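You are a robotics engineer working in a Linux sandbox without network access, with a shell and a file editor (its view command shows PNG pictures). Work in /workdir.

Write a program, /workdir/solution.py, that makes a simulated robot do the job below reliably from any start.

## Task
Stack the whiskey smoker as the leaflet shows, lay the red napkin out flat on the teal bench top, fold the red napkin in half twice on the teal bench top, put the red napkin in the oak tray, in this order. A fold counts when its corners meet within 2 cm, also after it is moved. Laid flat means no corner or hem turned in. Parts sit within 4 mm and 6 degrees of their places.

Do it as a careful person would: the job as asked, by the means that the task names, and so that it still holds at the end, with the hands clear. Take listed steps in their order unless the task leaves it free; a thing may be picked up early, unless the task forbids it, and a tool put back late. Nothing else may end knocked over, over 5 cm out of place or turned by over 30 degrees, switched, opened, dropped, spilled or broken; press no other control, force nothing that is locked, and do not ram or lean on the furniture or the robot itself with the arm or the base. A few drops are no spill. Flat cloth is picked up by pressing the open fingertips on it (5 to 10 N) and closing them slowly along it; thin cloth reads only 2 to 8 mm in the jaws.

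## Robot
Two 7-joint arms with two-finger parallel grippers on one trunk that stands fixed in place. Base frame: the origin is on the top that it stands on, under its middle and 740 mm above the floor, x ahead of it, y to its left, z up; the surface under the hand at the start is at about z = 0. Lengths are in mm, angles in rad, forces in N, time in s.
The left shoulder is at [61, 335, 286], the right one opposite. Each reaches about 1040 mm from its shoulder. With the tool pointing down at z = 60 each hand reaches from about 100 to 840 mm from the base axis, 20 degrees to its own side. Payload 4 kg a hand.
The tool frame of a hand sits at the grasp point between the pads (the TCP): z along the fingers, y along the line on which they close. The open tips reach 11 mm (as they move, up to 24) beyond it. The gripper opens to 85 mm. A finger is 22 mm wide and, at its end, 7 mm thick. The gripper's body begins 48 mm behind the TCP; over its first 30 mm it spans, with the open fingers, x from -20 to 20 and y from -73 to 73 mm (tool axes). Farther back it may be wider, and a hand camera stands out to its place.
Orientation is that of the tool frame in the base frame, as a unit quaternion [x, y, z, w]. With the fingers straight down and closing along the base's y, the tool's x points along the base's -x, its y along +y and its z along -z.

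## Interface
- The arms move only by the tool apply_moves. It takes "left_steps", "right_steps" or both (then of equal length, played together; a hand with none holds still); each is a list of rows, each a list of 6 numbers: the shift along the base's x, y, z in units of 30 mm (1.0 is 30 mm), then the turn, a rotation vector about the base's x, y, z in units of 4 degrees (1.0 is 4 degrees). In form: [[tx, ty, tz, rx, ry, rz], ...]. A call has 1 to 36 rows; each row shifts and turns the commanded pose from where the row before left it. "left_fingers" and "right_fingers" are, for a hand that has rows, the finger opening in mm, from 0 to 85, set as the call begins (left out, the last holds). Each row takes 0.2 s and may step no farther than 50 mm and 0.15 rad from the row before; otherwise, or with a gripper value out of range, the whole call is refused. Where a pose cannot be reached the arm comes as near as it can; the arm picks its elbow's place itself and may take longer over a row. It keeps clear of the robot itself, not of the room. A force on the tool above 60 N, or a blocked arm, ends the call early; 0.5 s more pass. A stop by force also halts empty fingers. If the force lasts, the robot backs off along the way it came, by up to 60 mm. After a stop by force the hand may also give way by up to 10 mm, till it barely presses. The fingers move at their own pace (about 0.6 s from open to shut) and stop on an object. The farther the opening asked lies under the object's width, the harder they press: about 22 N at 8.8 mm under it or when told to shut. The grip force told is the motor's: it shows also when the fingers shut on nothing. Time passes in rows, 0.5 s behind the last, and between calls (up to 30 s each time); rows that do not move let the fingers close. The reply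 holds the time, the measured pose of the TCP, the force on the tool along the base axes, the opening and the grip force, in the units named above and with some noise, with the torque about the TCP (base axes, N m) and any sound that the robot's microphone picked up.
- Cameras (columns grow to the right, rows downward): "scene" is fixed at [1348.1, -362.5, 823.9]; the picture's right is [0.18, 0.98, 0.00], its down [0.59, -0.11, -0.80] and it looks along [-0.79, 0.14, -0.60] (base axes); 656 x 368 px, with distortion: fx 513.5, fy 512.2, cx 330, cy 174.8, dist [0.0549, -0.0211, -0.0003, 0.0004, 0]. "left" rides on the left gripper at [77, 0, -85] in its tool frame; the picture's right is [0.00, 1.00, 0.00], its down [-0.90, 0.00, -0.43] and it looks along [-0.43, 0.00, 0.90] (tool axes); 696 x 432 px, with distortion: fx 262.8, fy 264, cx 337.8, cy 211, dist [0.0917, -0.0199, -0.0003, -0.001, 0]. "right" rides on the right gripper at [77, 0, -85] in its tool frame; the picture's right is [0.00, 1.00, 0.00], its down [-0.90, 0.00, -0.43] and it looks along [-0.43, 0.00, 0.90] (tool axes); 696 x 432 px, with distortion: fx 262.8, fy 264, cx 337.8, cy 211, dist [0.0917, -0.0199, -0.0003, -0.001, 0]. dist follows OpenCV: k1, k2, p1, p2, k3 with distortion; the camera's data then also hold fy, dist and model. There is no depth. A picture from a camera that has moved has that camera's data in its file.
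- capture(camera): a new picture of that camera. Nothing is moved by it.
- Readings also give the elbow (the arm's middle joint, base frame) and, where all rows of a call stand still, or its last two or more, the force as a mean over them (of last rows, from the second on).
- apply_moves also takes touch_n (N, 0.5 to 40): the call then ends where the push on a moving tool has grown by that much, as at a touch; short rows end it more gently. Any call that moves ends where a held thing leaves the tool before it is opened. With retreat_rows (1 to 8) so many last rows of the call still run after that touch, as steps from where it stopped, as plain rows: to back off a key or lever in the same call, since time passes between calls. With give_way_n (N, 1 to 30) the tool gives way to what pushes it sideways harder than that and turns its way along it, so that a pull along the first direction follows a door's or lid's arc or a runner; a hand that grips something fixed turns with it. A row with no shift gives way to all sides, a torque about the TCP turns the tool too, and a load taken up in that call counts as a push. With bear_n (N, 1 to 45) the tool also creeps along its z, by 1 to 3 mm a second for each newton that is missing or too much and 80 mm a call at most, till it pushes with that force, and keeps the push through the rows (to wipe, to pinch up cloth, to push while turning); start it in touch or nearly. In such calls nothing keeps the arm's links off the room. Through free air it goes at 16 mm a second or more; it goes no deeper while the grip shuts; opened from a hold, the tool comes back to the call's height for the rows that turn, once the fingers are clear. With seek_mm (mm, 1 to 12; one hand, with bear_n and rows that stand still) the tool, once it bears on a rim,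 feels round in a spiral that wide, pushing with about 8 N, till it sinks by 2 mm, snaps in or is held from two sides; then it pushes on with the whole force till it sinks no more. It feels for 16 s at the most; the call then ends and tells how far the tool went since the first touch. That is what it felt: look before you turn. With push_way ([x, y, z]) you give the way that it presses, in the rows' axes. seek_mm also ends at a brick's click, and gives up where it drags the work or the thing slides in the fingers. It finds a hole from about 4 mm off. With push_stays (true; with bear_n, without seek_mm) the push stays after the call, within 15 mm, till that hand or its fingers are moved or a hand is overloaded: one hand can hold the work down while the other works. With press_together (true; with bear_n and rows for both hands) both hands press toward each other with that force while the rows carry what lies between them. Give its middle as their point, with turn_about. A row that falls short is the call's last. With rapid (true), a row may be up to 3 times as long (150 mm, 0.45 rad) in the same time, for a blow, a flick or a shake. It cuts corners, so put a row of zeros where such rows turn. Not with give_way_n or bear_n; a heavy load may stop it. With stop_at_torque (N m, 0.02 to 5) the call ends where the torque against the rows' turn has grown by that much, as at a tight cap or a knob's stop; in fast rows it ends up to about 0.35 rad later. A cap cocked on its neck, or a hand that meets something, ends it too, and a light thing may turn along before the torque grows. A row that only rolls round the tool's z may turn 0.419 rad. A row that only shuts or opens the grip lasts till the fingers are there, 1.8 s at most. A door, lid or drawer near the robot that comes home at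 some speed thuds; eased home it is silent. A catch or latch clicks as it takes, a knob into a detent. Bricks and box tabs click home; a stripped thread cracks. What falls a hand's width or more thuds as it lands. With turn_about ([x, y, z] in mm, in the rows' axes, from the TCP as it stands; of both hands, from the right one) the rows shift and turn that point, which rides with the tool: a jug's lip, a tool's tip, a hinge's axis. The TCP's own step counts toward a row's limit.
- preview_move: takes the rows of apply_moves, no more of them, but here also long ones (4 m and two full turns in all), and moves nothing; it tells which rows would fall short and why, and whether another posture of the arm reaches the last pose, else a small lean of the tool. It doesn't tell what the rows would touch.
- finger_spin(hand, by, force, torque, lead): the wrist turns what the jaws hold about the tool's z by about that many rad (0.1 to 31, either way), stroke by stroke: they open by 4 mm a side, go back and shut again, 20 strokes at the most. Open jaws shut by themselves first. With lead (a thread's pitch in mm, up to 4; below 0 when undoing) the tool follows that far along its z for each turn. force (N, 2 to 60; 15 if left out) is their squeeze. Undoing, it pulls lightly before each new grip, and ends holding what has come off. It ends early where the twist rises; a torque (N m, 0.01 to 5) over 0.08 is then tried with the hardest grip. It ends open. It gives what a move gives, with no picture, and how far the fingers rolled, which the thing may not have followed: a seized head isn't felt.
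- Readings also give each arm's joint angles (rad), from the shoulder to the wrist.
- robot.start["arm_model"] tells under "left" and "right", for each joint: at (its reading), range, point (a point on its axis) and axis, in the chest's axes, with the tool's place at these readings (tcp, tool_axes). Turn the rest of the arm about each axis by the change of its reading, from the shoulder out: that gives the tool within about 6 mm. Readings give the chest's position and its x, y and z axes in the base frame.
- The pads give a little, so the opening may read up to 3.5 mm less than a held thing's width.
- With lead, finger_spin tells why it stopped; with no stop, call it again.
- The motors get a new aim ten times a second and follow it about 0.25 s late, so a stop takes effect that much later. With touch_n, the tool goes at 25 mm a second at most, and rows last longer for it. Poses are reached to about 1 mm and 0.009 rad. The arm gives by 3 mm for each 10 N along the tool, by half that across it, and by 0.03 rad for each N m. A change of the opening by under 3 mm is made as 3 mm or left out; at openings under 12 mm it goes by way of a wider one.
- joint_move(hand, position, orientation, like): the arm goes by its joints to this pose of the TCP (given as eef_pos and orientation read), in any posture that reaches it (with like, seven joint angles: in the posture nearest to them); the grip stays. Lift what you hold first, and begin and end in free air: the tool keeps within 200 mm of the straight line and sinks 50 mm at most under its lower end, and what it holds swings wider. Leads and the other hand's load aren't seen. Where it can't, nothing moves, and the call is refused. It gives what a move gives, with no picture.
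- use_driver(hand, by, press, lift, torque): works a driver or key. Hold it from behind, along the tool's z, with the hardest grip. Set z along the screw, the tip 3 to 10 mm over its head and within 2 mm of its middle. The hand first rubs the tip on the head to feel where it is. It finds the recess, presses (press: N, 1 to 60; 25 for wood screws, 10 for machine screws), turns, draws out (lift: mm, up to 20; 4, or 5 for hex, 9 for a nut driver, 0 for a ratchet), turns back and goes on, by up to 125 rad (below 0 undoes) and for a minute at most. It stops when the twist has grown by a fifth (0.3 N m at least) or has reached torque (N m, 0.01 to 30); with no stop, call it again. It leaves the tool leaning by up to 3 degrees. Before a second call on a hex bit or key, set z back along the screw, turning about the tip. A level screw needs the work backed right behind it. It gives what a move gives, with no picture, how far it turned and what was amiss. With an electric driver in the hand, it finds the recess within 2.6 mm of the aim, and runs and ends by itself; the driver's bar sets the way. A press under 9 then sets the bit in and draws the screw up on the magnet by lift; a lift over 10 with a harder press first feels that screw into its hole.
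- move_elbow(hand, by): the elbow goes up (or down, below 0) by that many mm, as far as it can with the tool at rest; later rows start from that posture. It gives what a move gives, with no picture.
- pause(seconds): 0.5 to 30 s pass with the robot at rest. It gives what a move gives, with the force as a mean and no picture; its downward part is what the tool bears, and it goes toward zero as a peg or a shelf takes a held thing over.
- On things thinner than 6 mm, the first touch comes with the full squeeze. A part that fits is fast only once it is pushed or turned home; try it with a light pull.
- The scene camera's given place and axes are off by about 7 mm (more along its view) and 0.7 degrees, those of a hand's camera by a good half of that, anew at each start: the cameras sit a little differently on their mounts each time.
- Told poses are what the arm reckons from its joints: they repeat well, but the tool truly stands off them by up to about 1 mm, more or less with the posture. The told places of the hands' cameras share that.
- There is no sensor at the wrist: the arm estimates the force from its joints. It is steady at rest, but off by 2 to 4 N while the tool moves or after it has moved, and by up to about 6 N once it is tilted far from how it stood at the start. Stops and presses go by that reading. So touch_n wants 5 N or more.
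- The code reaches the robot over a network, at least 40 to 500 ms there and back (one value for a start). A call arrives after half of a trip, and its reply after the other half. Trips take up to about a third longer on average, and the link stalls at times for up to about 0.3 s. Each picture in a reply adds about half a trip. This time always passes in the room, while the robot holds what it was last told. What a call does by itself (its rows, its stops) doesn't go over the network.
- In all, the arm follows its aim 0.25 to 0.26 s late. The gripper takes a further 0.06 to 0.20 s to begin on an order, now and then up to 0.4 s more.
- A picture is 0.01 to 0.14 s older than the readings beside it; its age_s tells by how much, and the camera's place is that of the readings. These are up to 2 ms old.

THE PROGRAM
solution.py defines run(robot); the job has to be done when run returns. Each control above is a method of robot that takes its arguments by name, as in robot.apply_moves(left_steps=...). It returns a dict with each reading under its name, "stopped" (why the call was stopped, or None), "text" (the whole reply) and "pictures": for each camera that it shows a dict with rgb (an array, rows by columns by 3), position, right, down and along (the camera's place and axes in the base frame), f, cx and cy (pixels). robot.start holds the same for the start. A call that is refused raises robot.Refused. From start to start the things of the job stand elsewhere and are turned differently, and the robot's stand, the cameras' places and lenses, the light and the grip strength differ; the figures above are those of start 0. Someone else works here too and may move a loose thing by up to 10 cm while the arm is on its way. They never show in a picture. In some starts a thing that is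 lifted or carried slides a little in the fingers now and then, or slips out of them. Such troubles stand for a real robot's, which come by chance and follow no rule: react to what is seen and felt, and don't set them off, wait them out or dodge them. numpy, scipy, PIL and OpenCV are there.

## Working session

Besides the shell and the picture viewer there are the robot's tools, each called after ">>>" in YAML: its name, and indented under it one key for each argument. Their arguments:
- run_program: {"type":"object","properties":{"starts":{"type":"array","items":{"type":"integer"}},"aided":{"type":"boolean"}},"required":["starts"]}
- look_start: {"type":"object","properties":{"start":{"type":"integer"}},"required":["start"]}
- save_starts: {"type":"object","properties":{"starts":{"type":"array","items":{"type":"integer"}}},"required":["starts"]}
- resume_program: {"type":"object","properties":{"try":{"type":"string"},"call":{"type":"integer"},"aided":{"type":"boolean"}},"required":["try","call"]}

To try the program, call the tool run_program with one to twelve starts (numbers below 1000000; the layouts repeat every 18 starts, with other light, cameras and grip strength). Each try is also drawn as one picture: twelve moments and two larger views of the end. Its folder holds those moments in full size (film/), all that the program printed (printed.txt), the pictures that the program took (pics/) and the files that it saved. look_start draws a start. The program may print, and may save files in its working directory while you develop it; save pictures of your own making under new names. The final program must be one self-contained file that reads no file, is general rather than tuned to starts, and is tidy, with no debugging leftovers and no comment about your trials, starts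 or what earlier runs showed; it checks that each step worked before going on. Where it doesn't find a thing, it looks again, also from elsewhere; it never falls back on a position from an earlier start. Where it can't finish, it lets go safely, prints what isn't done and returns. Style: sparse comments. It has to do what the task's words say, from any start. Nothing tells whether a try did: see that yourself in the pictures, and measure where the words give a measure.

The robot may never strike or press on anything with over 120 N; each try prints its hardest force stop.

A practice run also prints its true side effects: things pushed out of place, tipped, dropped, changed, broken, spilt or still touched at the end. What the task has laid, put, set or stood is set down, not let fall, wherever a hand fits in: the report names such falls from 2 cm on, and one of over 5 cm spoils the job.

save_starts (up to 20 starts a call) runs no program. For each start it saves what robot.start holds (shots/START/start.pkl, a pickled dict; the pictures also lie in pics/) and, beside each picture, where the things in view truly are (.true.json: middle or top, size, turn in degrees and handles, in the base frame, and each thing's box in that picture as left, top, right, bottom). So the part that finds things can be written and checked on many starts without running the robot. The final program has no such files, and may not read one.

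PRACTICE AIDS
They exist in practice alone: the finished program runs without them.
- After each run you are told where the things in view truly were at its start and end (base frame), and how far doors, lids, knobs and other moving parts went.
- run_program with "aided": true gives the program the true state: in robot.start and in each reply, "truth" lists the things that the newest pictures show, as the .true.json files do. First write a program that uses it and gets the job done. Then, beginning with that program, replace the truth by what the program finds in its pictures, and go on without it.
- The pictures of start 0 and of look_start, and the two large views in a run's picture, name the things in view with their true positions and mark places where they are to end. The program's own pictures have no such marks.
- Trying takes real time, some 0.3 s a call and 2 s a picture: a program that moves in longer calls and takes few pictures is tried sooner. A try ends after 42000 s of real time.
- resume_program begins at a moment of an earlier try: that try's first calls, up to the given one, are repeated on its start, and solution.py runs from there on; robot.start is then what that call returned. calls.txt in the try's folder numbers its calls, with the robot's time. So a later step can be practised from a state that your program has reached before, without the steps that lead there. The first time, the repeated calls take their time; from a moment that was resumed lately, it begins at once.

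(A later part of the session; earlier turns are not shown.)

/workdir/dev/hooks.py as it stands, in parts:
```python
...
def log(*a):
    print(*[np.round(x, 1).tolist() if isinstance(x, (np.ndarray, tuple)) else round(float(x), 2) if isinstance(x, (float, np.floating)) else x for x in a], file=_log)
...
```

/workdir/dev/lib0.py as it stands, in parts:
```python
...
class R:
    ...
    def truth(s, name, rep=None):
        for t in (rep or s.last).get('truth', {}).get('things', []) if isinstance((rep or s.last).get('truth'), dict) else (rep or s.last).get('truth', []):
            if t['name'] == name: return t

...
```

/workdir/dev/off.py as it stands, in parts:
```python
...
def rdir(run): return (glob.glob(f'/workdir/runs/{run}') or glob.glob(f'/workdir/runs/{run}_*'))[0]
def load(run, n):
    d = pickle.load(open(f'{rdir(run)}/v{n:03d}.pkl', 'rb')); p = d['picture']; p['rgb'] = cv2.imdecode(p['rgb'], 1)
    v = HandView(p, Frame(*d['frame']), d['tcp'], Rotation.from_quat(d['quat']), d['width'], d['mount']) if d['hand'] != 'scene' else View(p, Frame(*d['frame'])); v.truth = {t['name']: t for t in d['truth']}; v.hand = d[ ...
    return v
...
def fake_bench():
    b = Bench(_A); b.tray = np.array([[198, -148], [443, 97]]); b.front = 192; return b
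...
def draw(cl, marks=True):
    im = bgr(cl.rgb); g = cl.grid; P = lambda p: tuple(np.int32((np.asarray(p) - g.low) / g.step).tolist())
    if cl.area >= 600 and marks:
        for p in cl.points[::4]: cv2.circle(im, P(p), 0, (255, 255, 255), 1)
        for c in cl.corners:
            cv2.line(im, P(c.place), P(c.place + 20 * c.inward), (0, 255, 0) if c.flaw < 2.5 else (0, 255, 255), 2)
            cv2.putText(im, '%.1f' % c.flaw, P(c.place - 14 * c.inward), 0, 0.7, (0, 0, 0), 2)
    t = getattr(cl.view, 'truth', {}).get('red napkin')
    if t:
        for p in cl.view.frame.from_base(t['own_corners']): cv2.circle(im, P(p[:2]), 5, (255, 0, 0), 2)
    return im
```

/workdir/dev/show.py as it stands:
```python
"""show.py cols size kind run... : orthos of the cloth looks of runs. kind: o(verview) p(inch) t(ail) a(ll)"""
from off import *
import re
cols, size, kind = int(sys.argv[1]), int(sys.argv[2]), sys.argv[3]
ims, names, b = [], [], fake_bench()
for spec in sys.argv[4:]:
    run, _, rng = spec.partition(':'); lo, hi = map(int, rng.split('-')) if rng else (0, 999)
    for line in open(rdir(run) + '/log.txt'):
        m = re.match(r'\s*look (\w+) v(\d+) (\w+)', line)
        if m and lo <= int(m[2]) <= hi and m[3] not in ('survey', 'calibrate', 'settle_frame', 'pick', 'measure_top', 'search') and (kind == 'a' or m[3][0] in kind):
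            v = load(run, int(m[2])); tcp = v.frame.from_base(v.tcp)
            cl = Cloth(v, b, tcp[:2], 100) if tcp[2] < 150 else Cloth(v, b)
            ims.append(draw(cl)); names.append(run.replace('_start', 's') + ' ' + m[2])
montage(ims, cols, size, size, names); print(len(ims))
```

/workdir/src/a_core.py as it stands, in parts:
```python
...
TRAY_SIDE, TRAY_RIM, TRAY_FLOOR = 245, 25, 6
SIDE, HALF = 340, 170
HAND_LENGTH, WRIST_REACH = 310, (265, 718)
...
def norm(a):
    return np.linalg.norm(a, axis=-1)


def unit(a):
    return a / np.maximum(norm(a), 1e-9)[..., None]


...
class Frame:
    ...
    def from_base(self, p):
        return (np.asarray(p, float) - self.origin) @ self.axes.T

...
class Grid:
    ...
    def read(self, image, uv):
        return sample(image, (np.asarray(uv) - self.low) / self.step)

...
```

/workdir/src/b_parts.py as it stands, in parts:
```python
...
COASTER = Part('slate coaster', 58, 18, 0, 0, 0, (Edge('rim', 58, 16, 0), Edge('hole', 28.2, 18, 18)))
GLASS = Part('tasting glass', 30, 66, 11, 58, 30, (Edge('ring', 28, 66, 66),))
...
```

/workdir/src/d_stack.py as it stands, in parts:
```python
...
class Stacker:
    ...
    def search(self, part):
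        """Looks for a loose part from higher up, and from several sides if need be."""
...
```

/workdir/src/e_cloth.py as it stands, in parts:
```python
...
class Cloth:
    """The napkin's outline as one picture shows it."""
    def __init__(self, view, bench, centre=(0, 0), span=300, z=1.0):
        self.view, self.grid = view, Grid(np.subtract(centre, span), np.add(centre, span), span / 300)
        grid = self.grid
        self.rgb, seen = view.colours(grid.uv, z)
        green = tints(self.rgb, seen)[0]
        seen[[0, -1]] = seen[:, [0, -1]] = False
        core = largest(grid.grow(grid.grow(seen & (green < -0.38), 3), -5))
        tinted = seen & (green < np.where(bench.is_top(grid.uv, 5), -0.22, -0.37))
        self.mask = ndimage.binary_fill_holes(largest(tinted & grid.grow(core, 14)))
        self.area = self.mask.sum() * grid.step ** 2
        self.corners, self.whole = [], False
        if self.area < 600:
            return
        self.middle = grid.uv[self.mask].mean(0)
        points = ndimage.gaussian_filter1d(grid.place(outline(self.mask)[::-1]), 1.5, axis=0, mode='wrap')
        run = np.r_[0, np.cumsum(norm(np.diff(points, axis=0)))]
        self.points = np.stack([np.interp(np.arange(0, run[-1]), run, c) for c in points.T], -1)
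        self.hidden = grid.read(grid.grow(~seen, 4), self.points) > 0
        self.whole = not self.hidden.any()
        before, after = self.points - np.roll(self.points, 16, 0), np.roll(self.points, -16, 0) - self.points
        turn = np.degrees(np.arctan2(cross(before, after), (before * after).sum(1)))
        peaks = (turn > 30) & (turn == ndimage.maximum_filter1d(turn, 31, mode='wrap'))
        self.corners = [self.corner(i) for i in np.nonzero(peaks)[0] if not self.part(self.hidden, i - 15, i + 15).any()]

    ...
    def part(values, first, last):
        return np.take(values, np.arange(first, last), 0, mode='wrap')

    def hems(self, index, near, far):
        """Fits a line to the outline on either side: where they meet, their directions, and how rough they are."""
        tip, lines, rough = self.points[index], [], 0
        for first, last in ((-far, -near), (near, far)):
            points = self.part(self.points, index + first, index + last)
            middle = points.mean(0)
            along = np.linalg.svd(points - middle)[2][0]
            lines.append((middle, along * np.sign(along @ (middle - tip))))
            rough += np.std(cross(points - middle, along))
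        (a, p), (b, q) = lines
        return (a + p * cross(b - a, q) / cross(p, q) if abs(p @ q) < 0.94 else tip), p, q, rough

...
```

View /workdir/view/a.png

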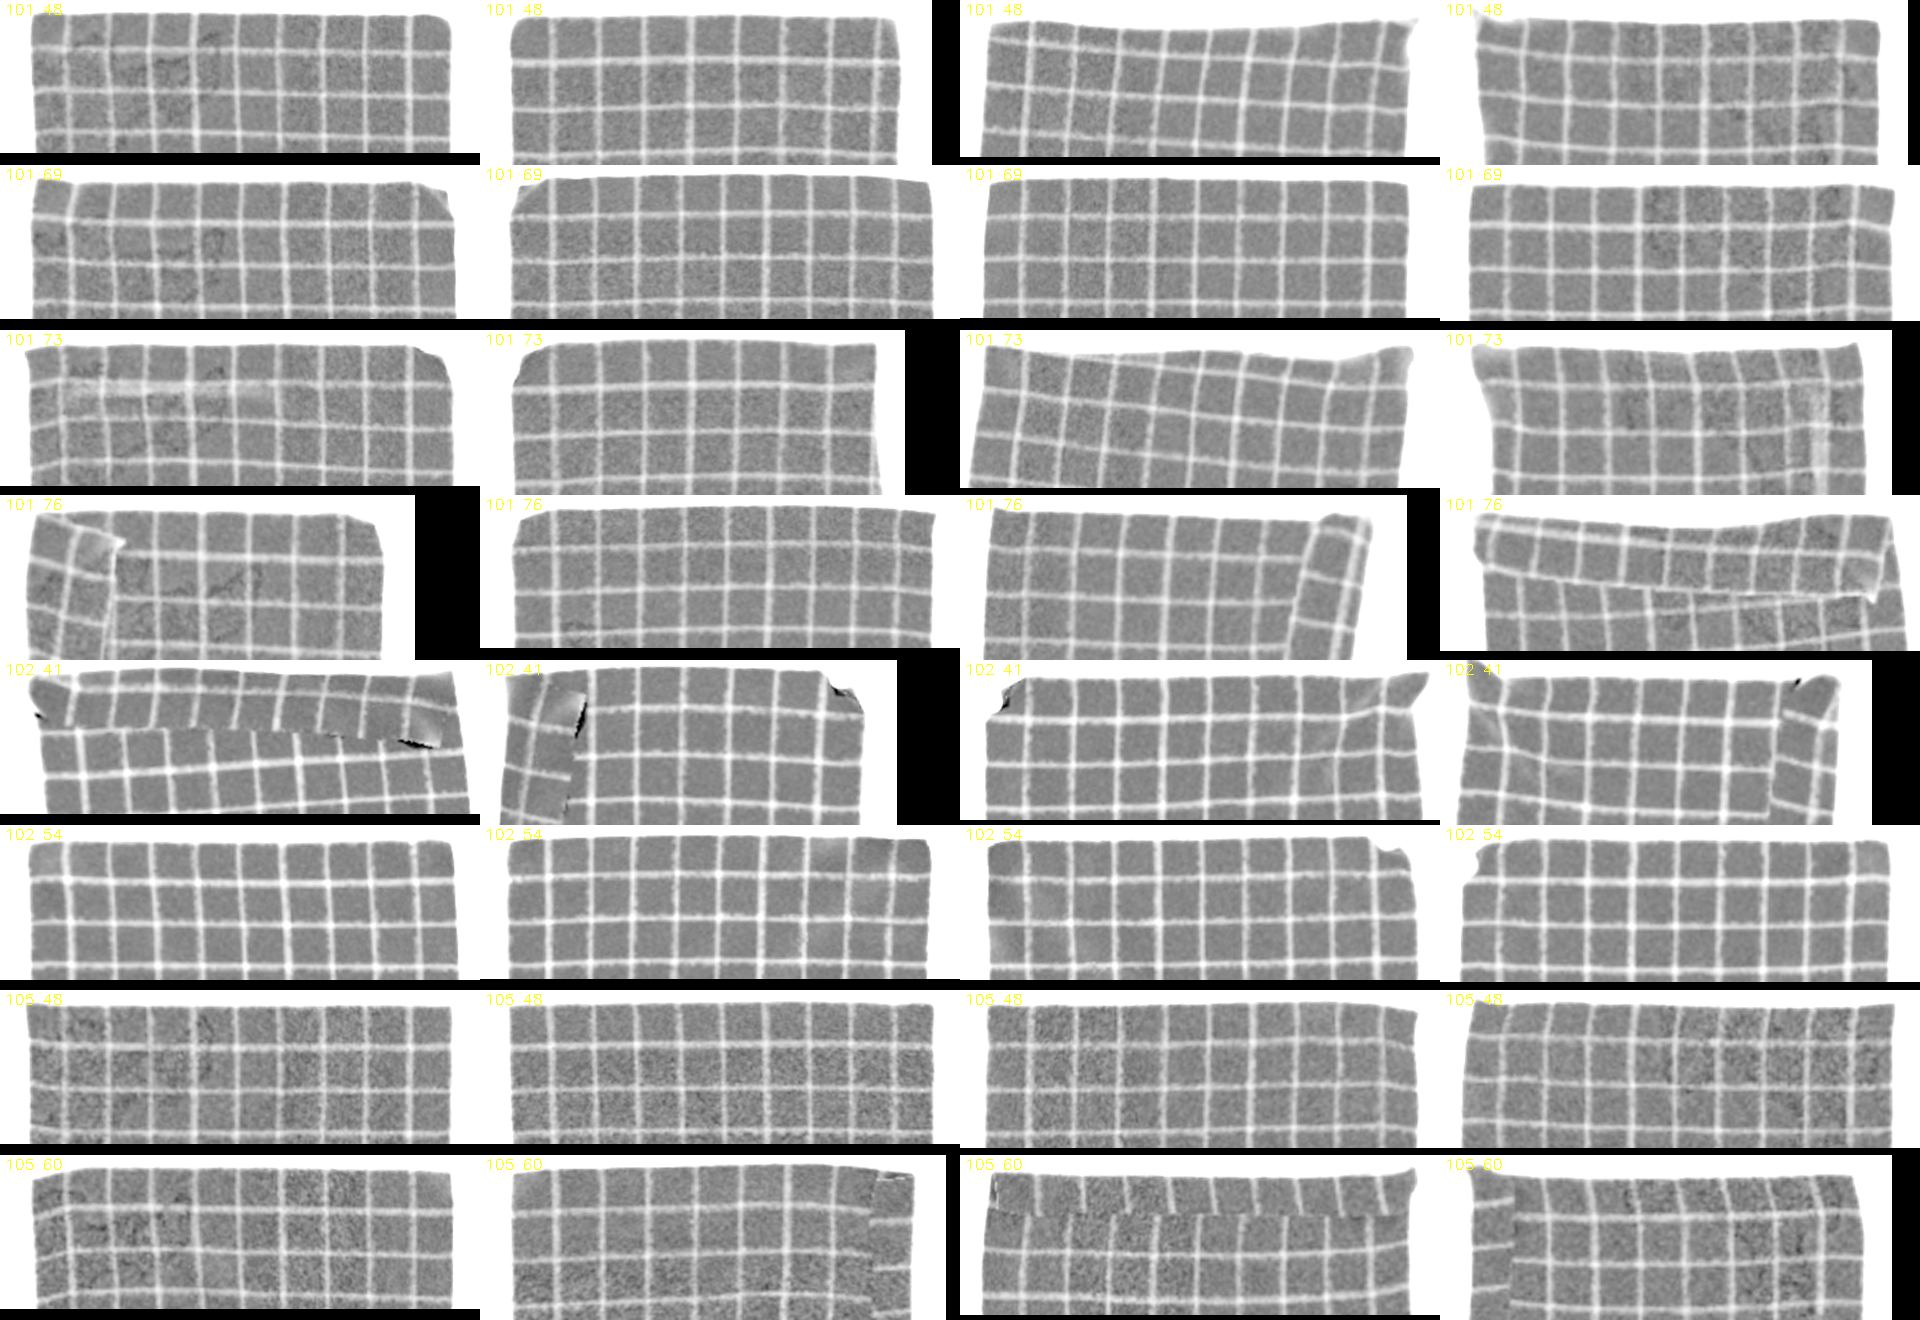

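```bash
cd /workdir; python3 - <<'E'
import re
for s in (101,102,105,106):
    L=open(f'runs/036_start{s}/log.txt').read().split('> take_by_')[1:]
    for blk in L:
        if not blk.startswith('hem'): continue
        lines=blk.split('\n'); out=[]
        B=[l for l in lines if 'bear_n' in l]
        for l in B:
            m=re.search(r'(\w)\((\S+) (\S+) \S+ h(\S+)',l); out.append('%s(%d %d h%d)'%(m[1],float(m[2]),float(m[3]),int(m[4])))
        t=[l for l in lines if "'touch_n': 6" in l]
        if t:
            m=re.findall(r'[lr]\((\S+) .*?w(\S+)',t[0]); out.append('taut %d w%s %s'%((float(m[0][0])-float(m[1][0]))/2,m[0][1],m[1][1]))
        o=re.search(r'look right v0(\d+) overview\n.*?area (\S+)',blk)
        print(s,' '.join(out),'->',o and o.groups())
E
```

```text
101 l(90 43 h138) r(-160 50 h41) r(-150 40 h41) taut 114 w1.9 1.9 -> ('41', '0.91')
101 l(-163 169 h42) r(-120 -143 h128) taut 144 w1.5 1.5 -> ('45', '0.70')
101 l(120 139 h136) r(-199 105 h215) taut 149 w1.5 1.5 -> ('48', '0.83')
101 l(25 33 h105) r(-208 -157 h5) taut 150 w1.5 1.5 -> ('63', '0.96')
101 l(166 139 h139) r(-142 167 h51) taut 142 w1.9 1.5 -> ('66', '0.96')
101 l(160 163 h136) r(-150 169 h42) taut 150 w1.5 1.5 -> ('69', '0.97')
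101 l(-141 169 h49) l(-132 161 h48) r(-166 -146 h138) taut 141 w1.5 1.5 -> ('73', '0.78')
101 l(-102 147 h44) r(-134 -167 h140) taut 158 w1.9 1.5 -> ('76', '0.77')
101 l(40 113 h116) l(37 107 h110) r(142 -130 h206) taut 126 w1.5 1.9 -> None
102 l(222 -163 h13) r(17 51 h89) taut 144 w1.5 1.5 -> ('35', '0.80')
102 l(-112 166 h52) r(-146 -148 h139) taut 139 w1.5 1.9 -> ('38', '0.78')
102 l(124 163 h132) r(143 -151 h225) taut 135 w1.5 1.5 -> ('41', '0.77')
102 l(27 64 h104) r(-213 -139 h179) taut 144 w1.5 1.5 -> ('51', '0.70')
102 l(127 137 h135) r(-183 105 h35) taut 149 w1.5 1.9 -> ('54', '0.96')
102 l(139 163 h137) r(149 -152 h228) -> None
105 l(-28 18 h78) r(-187 -173 h-8) taut 122 w1.8 2.4 -> ('32', '0.75')
105 l(24 38 h89) r(-245 -100 h11) taut 141 w2.1 1.8 -> ('41', '0.96')
105 l(169 164 h139) r(153 -141 h60) taut 154 w1.8 1.8 -> ('44', '0.95')
105 l(163 133 h139) r(-159 156 h46) r(-146 153 h46) taut 157 w1.0 1.8 -> ('48', '0.95')
105 l(131 157 h134) r(-188 140 h42) taut 153 w1.8 1.8 -> ('51', '0.95')
105 l(164 142 h137) r(-153 150 h46) taut 153 w1.0 1.8 -> ('54', '0.94')
105 l(-166 158 h48) r(-149 -155 h130) taut 142 w2.1 1.8 -> ('57', '0.63')
105 l(115 131 h-44) r(113 -136 h53) taut 133 w1.8 1.8 -> ('60', '0.83')
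105 l(5 61 h97) r(-208 -131 h1) r(-195 -128 h1) taut 140 w1.8 2.8 -> ('69', '0.81')
105 l(109 152 h128) r(129 -162 h222) r(120 -136 h222) -> None
106 l(80 84 h114) r(-131 -14 h15) taut 102 w1.6 2.0 -> ('32', '0.77')
106 l(148 -176 h65) r(-160 -155 h174) taut 156 w2.0 2.0 -> ('41', '0.72')
106 l(177 32 h134) -> None
```

```bash
cd /workdir; python3 - <<'E'
p='src/e_cloth.py'; s=open(p).read()
s=s.replace("""        before, after = self.points - np.roll""","""        self.hemmed = self.find_hems(green)
        before, after = self.points - np.roll""")
s=s.replace("""    def hems(self, index, near, far):""","""    def find_hems(self, green):
        \"\"\"Which points of the outline lie on a hem, not on a fold: the first stripe runs one check inside a hem.\"\"\"
        along = unit(np.roll(self.points, -8, 0) - np.roll(self.points, 8, 0))
        depths = np.arange(14, 49)
        across = self.grid.read(green, self.points[:, None] + depths[:, None] * (along @ [[0, 1], [-1, 0]])[:, None])
        across = ndimage.uniform_filter1d(across, 15, axis=0, mode='wrap')
        return (np.abs(depths[across.argmax(1)] - CHECK) < 4.5) & (across.max(1) > np.median(across, 1) + 0.04)

    def hems(self, index, near, far):""")
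open(p,'w').write(s)
p='src/a_core.py'; s=open(p).read()
s=s.replace("SIDE, HALF = 340, 170","SIDE, HALF, CHECK = 332, 168, 31.5")
open(p,'w').write(s)
E
cd dev; python3 - <<'E'
s=open('off.py').read()
s=s.replace("for p in cl.points[::4]: cv2.circle(im, P(p), 0, (255, 255, 255), 1)","for p, h in zip(cl.points[::3], cl.hemmed[::3]): cv2.circle(im, P(p), 2 * int(h), (255, 255, 255), -1 if h else 1)")
open('off.py','w').write(s)
E
cat > t18.py <<'E'
from off import *
import re
b=fake_bench(); T=[];F=[]
for r in ('036_start101','036_start102','036_start105','036_start106','023_start1','023_start19','023_start37'):
    for line in open(rdir(r)+'/log.txt'):
        m = re.match(r'\s*look right v(\d+) overview', line)
        if m:
            v=load(r,int(m[1])); c=Cloth(v,b); k=v.frame.from_base(v.truth['red napkin']['own_corners'])[:,:2]
            for x in c.corners:
                h=(c.part(c.hemmed,x.index-75,x.index-12).mean(),c.part(c.hemmed,x.index+12,x.index+75).mean())
                (T if norm(k-x.place).min()<14 else F).append((x.flaw,min(h),max(h)))
for n,A in (('true',T),('false',F)):
    A=np.array(A); print(n,len(A)); print(np.histogram2d(A[:,0],A[:,1:].mean(1),[[0,1.5,2.5,4,7,99],[0,.2,.4,.6,.8,1.01]])[0].astype(int))
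for s in (101,102,104,105,106,107):
    try: d=pickle.load(open(f'/workdir/runs/036_start{s}/setup.pkl','rb')); print(s,[int(np.interp(u,*d['back'])) for u in range(-300,150,50)])
    except Exception as e: pass
E
python3 t18.py; python3 show.py 6 320 o 036_start101:27-48 036_start102:27-41 036_start106
```

```text
true 141
[[ 0  1  0  3 47]
 [ 0  0  4  2 28]
 [ 0  0  0  2  6]
 [ 3  2  1  3 17]
 [18  2  1  1  0]]
false 171
[[ 1  2  3  1  3]
 [ 2  1  3  1  0]
 [ 0  9  4  5  1]
 [14  9  7 11  5]
 [56 16 10  3  4]]
101 [-244, -250, -254, -258, -500, -500, -500, -500, -500]
102 [-206, -210, -214, -218, -222, -232, -338, -500, -500]
104 [-270, -270, -270, -270, -294, -500, -500, -500, -500]
105 [-236, -254, -270, -288, -304, -500, -500, -500, -500]
106 [-264, -272, -280, -288, -296, -500, -500, -500, -500]
107 [-196, -190, -182, -176, -170, -206, -278, -350, -500]
18
```

View /workdir/view/a.png

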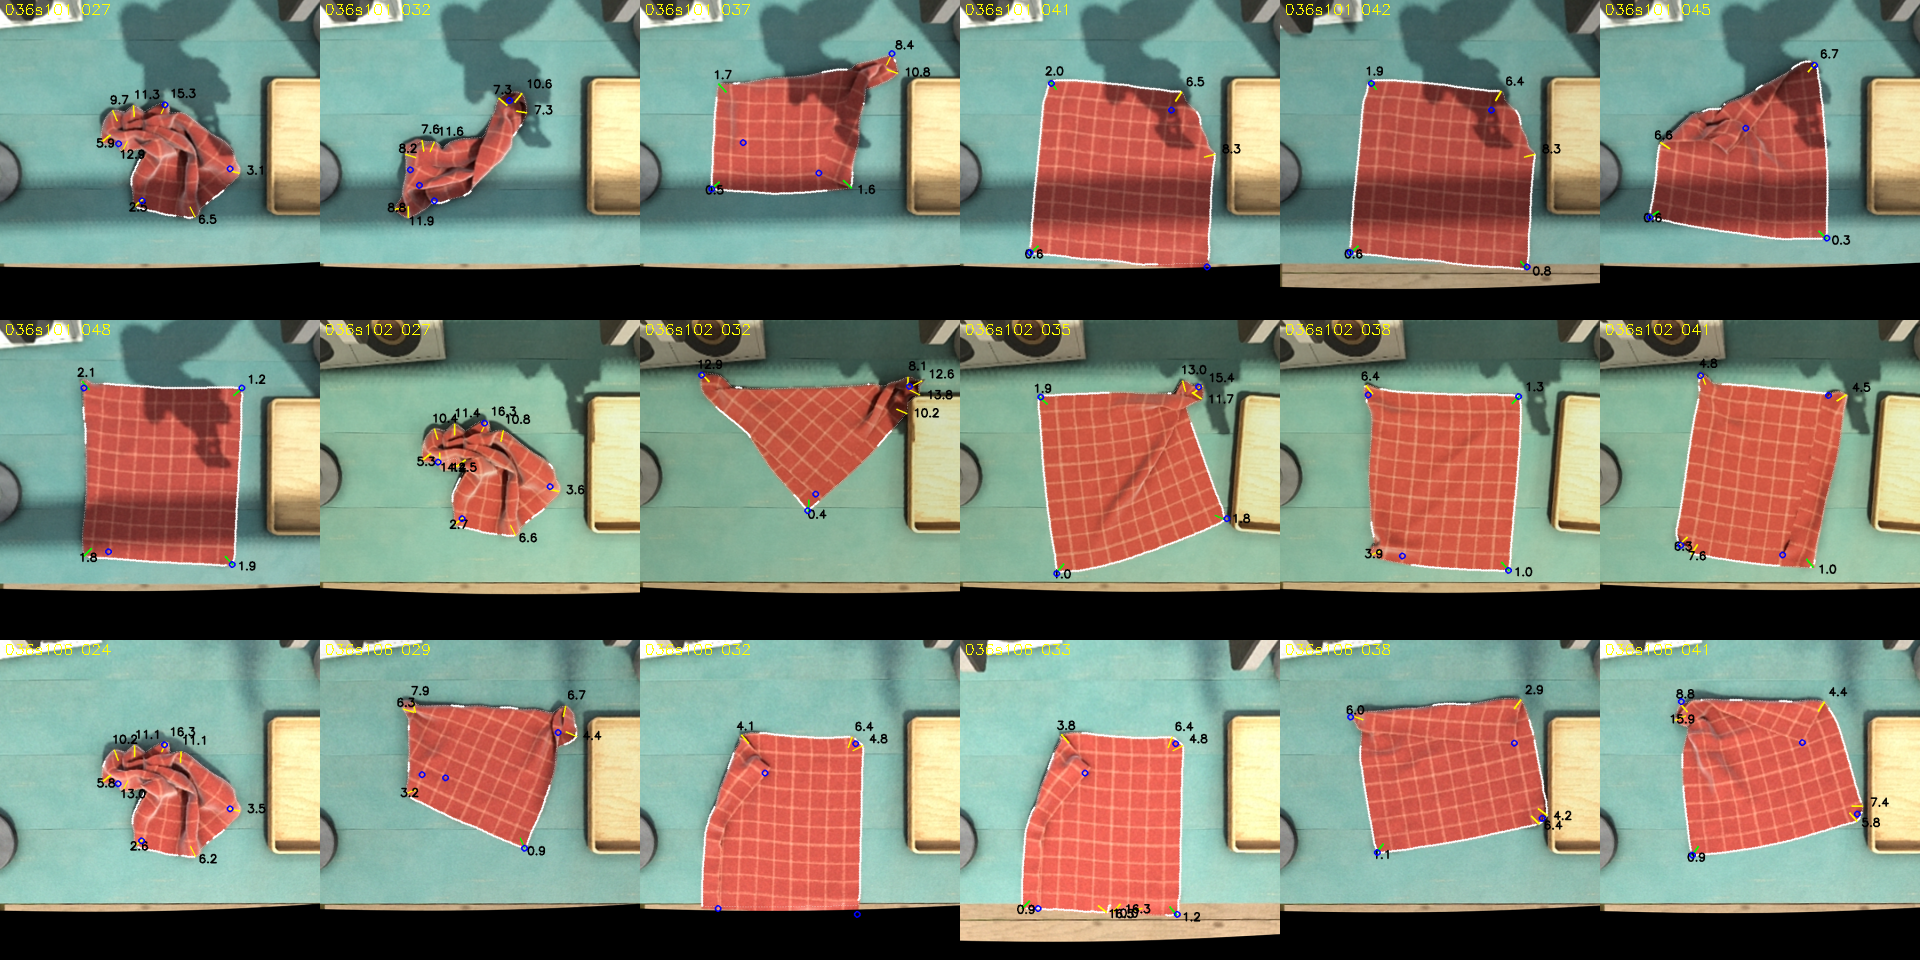

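```bash
cd /workdir/dev; cat > t19.py <<'E'
from off import *
import json
F=load('036_start101',30).frame
for s in range(18):
    th={}
    for f in glob.glob(f'/workdir/shots/{s}/pics/*.true.json'):
        d=json.load(open(f)); d=d if isinstance(d,list) else d.get('things',d)
        th.update({t['name']:t for t in d})
    t=th.get('leaflet')
    if not t: print(s,'-'); continue
    if s==0: print(t)
    a=np.radians(t['yaw']); ax=np.array([[np.cos(a),np.sin(a),0],[-np.sin(a),np.cos(a),0]])
    k=np.array([F.from_base(t['centre']+i*ax[0]*t['size'][0]/2+j*ax[1]*t['size'][1]/2)[:2] for i in(-1,1) for j in(-1,1)])
    k=k[np.argsort(-k[:,1])[:2]]
    print(s,np.int32(k[np.argsort(k[:,0])]).tolist(),[ (n.split()[1][:4],np.int32(F.from_base(th[n]['centre'])[:2]).tolist()) for n in (COASTER.name,GLASS.name) if n in th])
E
python3 t19.py
```

```text
{'name': 'leaflet', 'centre': [433.0, -564.0, 133.0], 'size': [420.0, 193.0, 265.0], 'yaw': 133.0, 'tilt': 0, 'foot_top_z': [0.0, 265.0]}
0 [[-580, -260], [-160, -245]] [('coas', [-230, 102]), ('glas', [-356, -21])]
1 [[-469, -164], [-63, -272]] [('coas', [-287, 46]), ('glas', [-456, -20])]
2 [[-542, -208], [-123, -199]] [('coas', [-252, -17]), ('glas', [-341, 111])]
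3 [[-576, -217], [-156, -238]] [('coas', [-234, 11]), ('glas', [-392, 42])]
4 [[-548, -176], [-128, -196]] [('coas', [-165, 100]), ('glas', [-367, -4])]
5 [[-585, -241], [-165, -247]] [('coas', [-292, -31]), ('glas', [-298, 116])]
6 [[-507, -269], [-87, -254]] [('coas', [-223, 70]), ('glas', [-358, 13])]
7 [[-578, -275], [-159, -252]] [('coas', [-285, 24]), ('glas', [-449, -9])]
8 [[-562, -220], [-143, -189]] [('coas', [-217, 58]), ('glas', [-360, -20])]
9 [[-584, -288], [-180, -171]] [('coas', [-221, 44]), ('glas', [-356, 54])]
10 [[-553, -238], [-137, -178]] [('coas', [-220, 52]), ('glas', [-389, 128])]
11 [[-563, -222], [-144, -257]] [('coas', [-265, 30]), ('glas', [-409, 50])]
12 [[-482, -187], [-64, -223]] [('coas', [-257, 4]), ('glas', [-451, 19])]
13 [[-585, -272], [-167, -235]] [('coas', [-273, 58]), ('glas', [-413, 35])]
14 [[-541, -269], [-121, -268]] [('coas', [-215, 5]), ('glas', [-364, -28])]
15 [[-502, -169], [-104, -304]] [('coas', [-274, 77]), ('glas', [-424, 76])]
16 [[-522, -229], [-107, -294]] [('coas', [-259, 82]), ('glas', [-447, 35])]
17 [[-501, -222], [-85, -170]] [('coas', [-194, 93]), ('glas', [-345, 101])]
```

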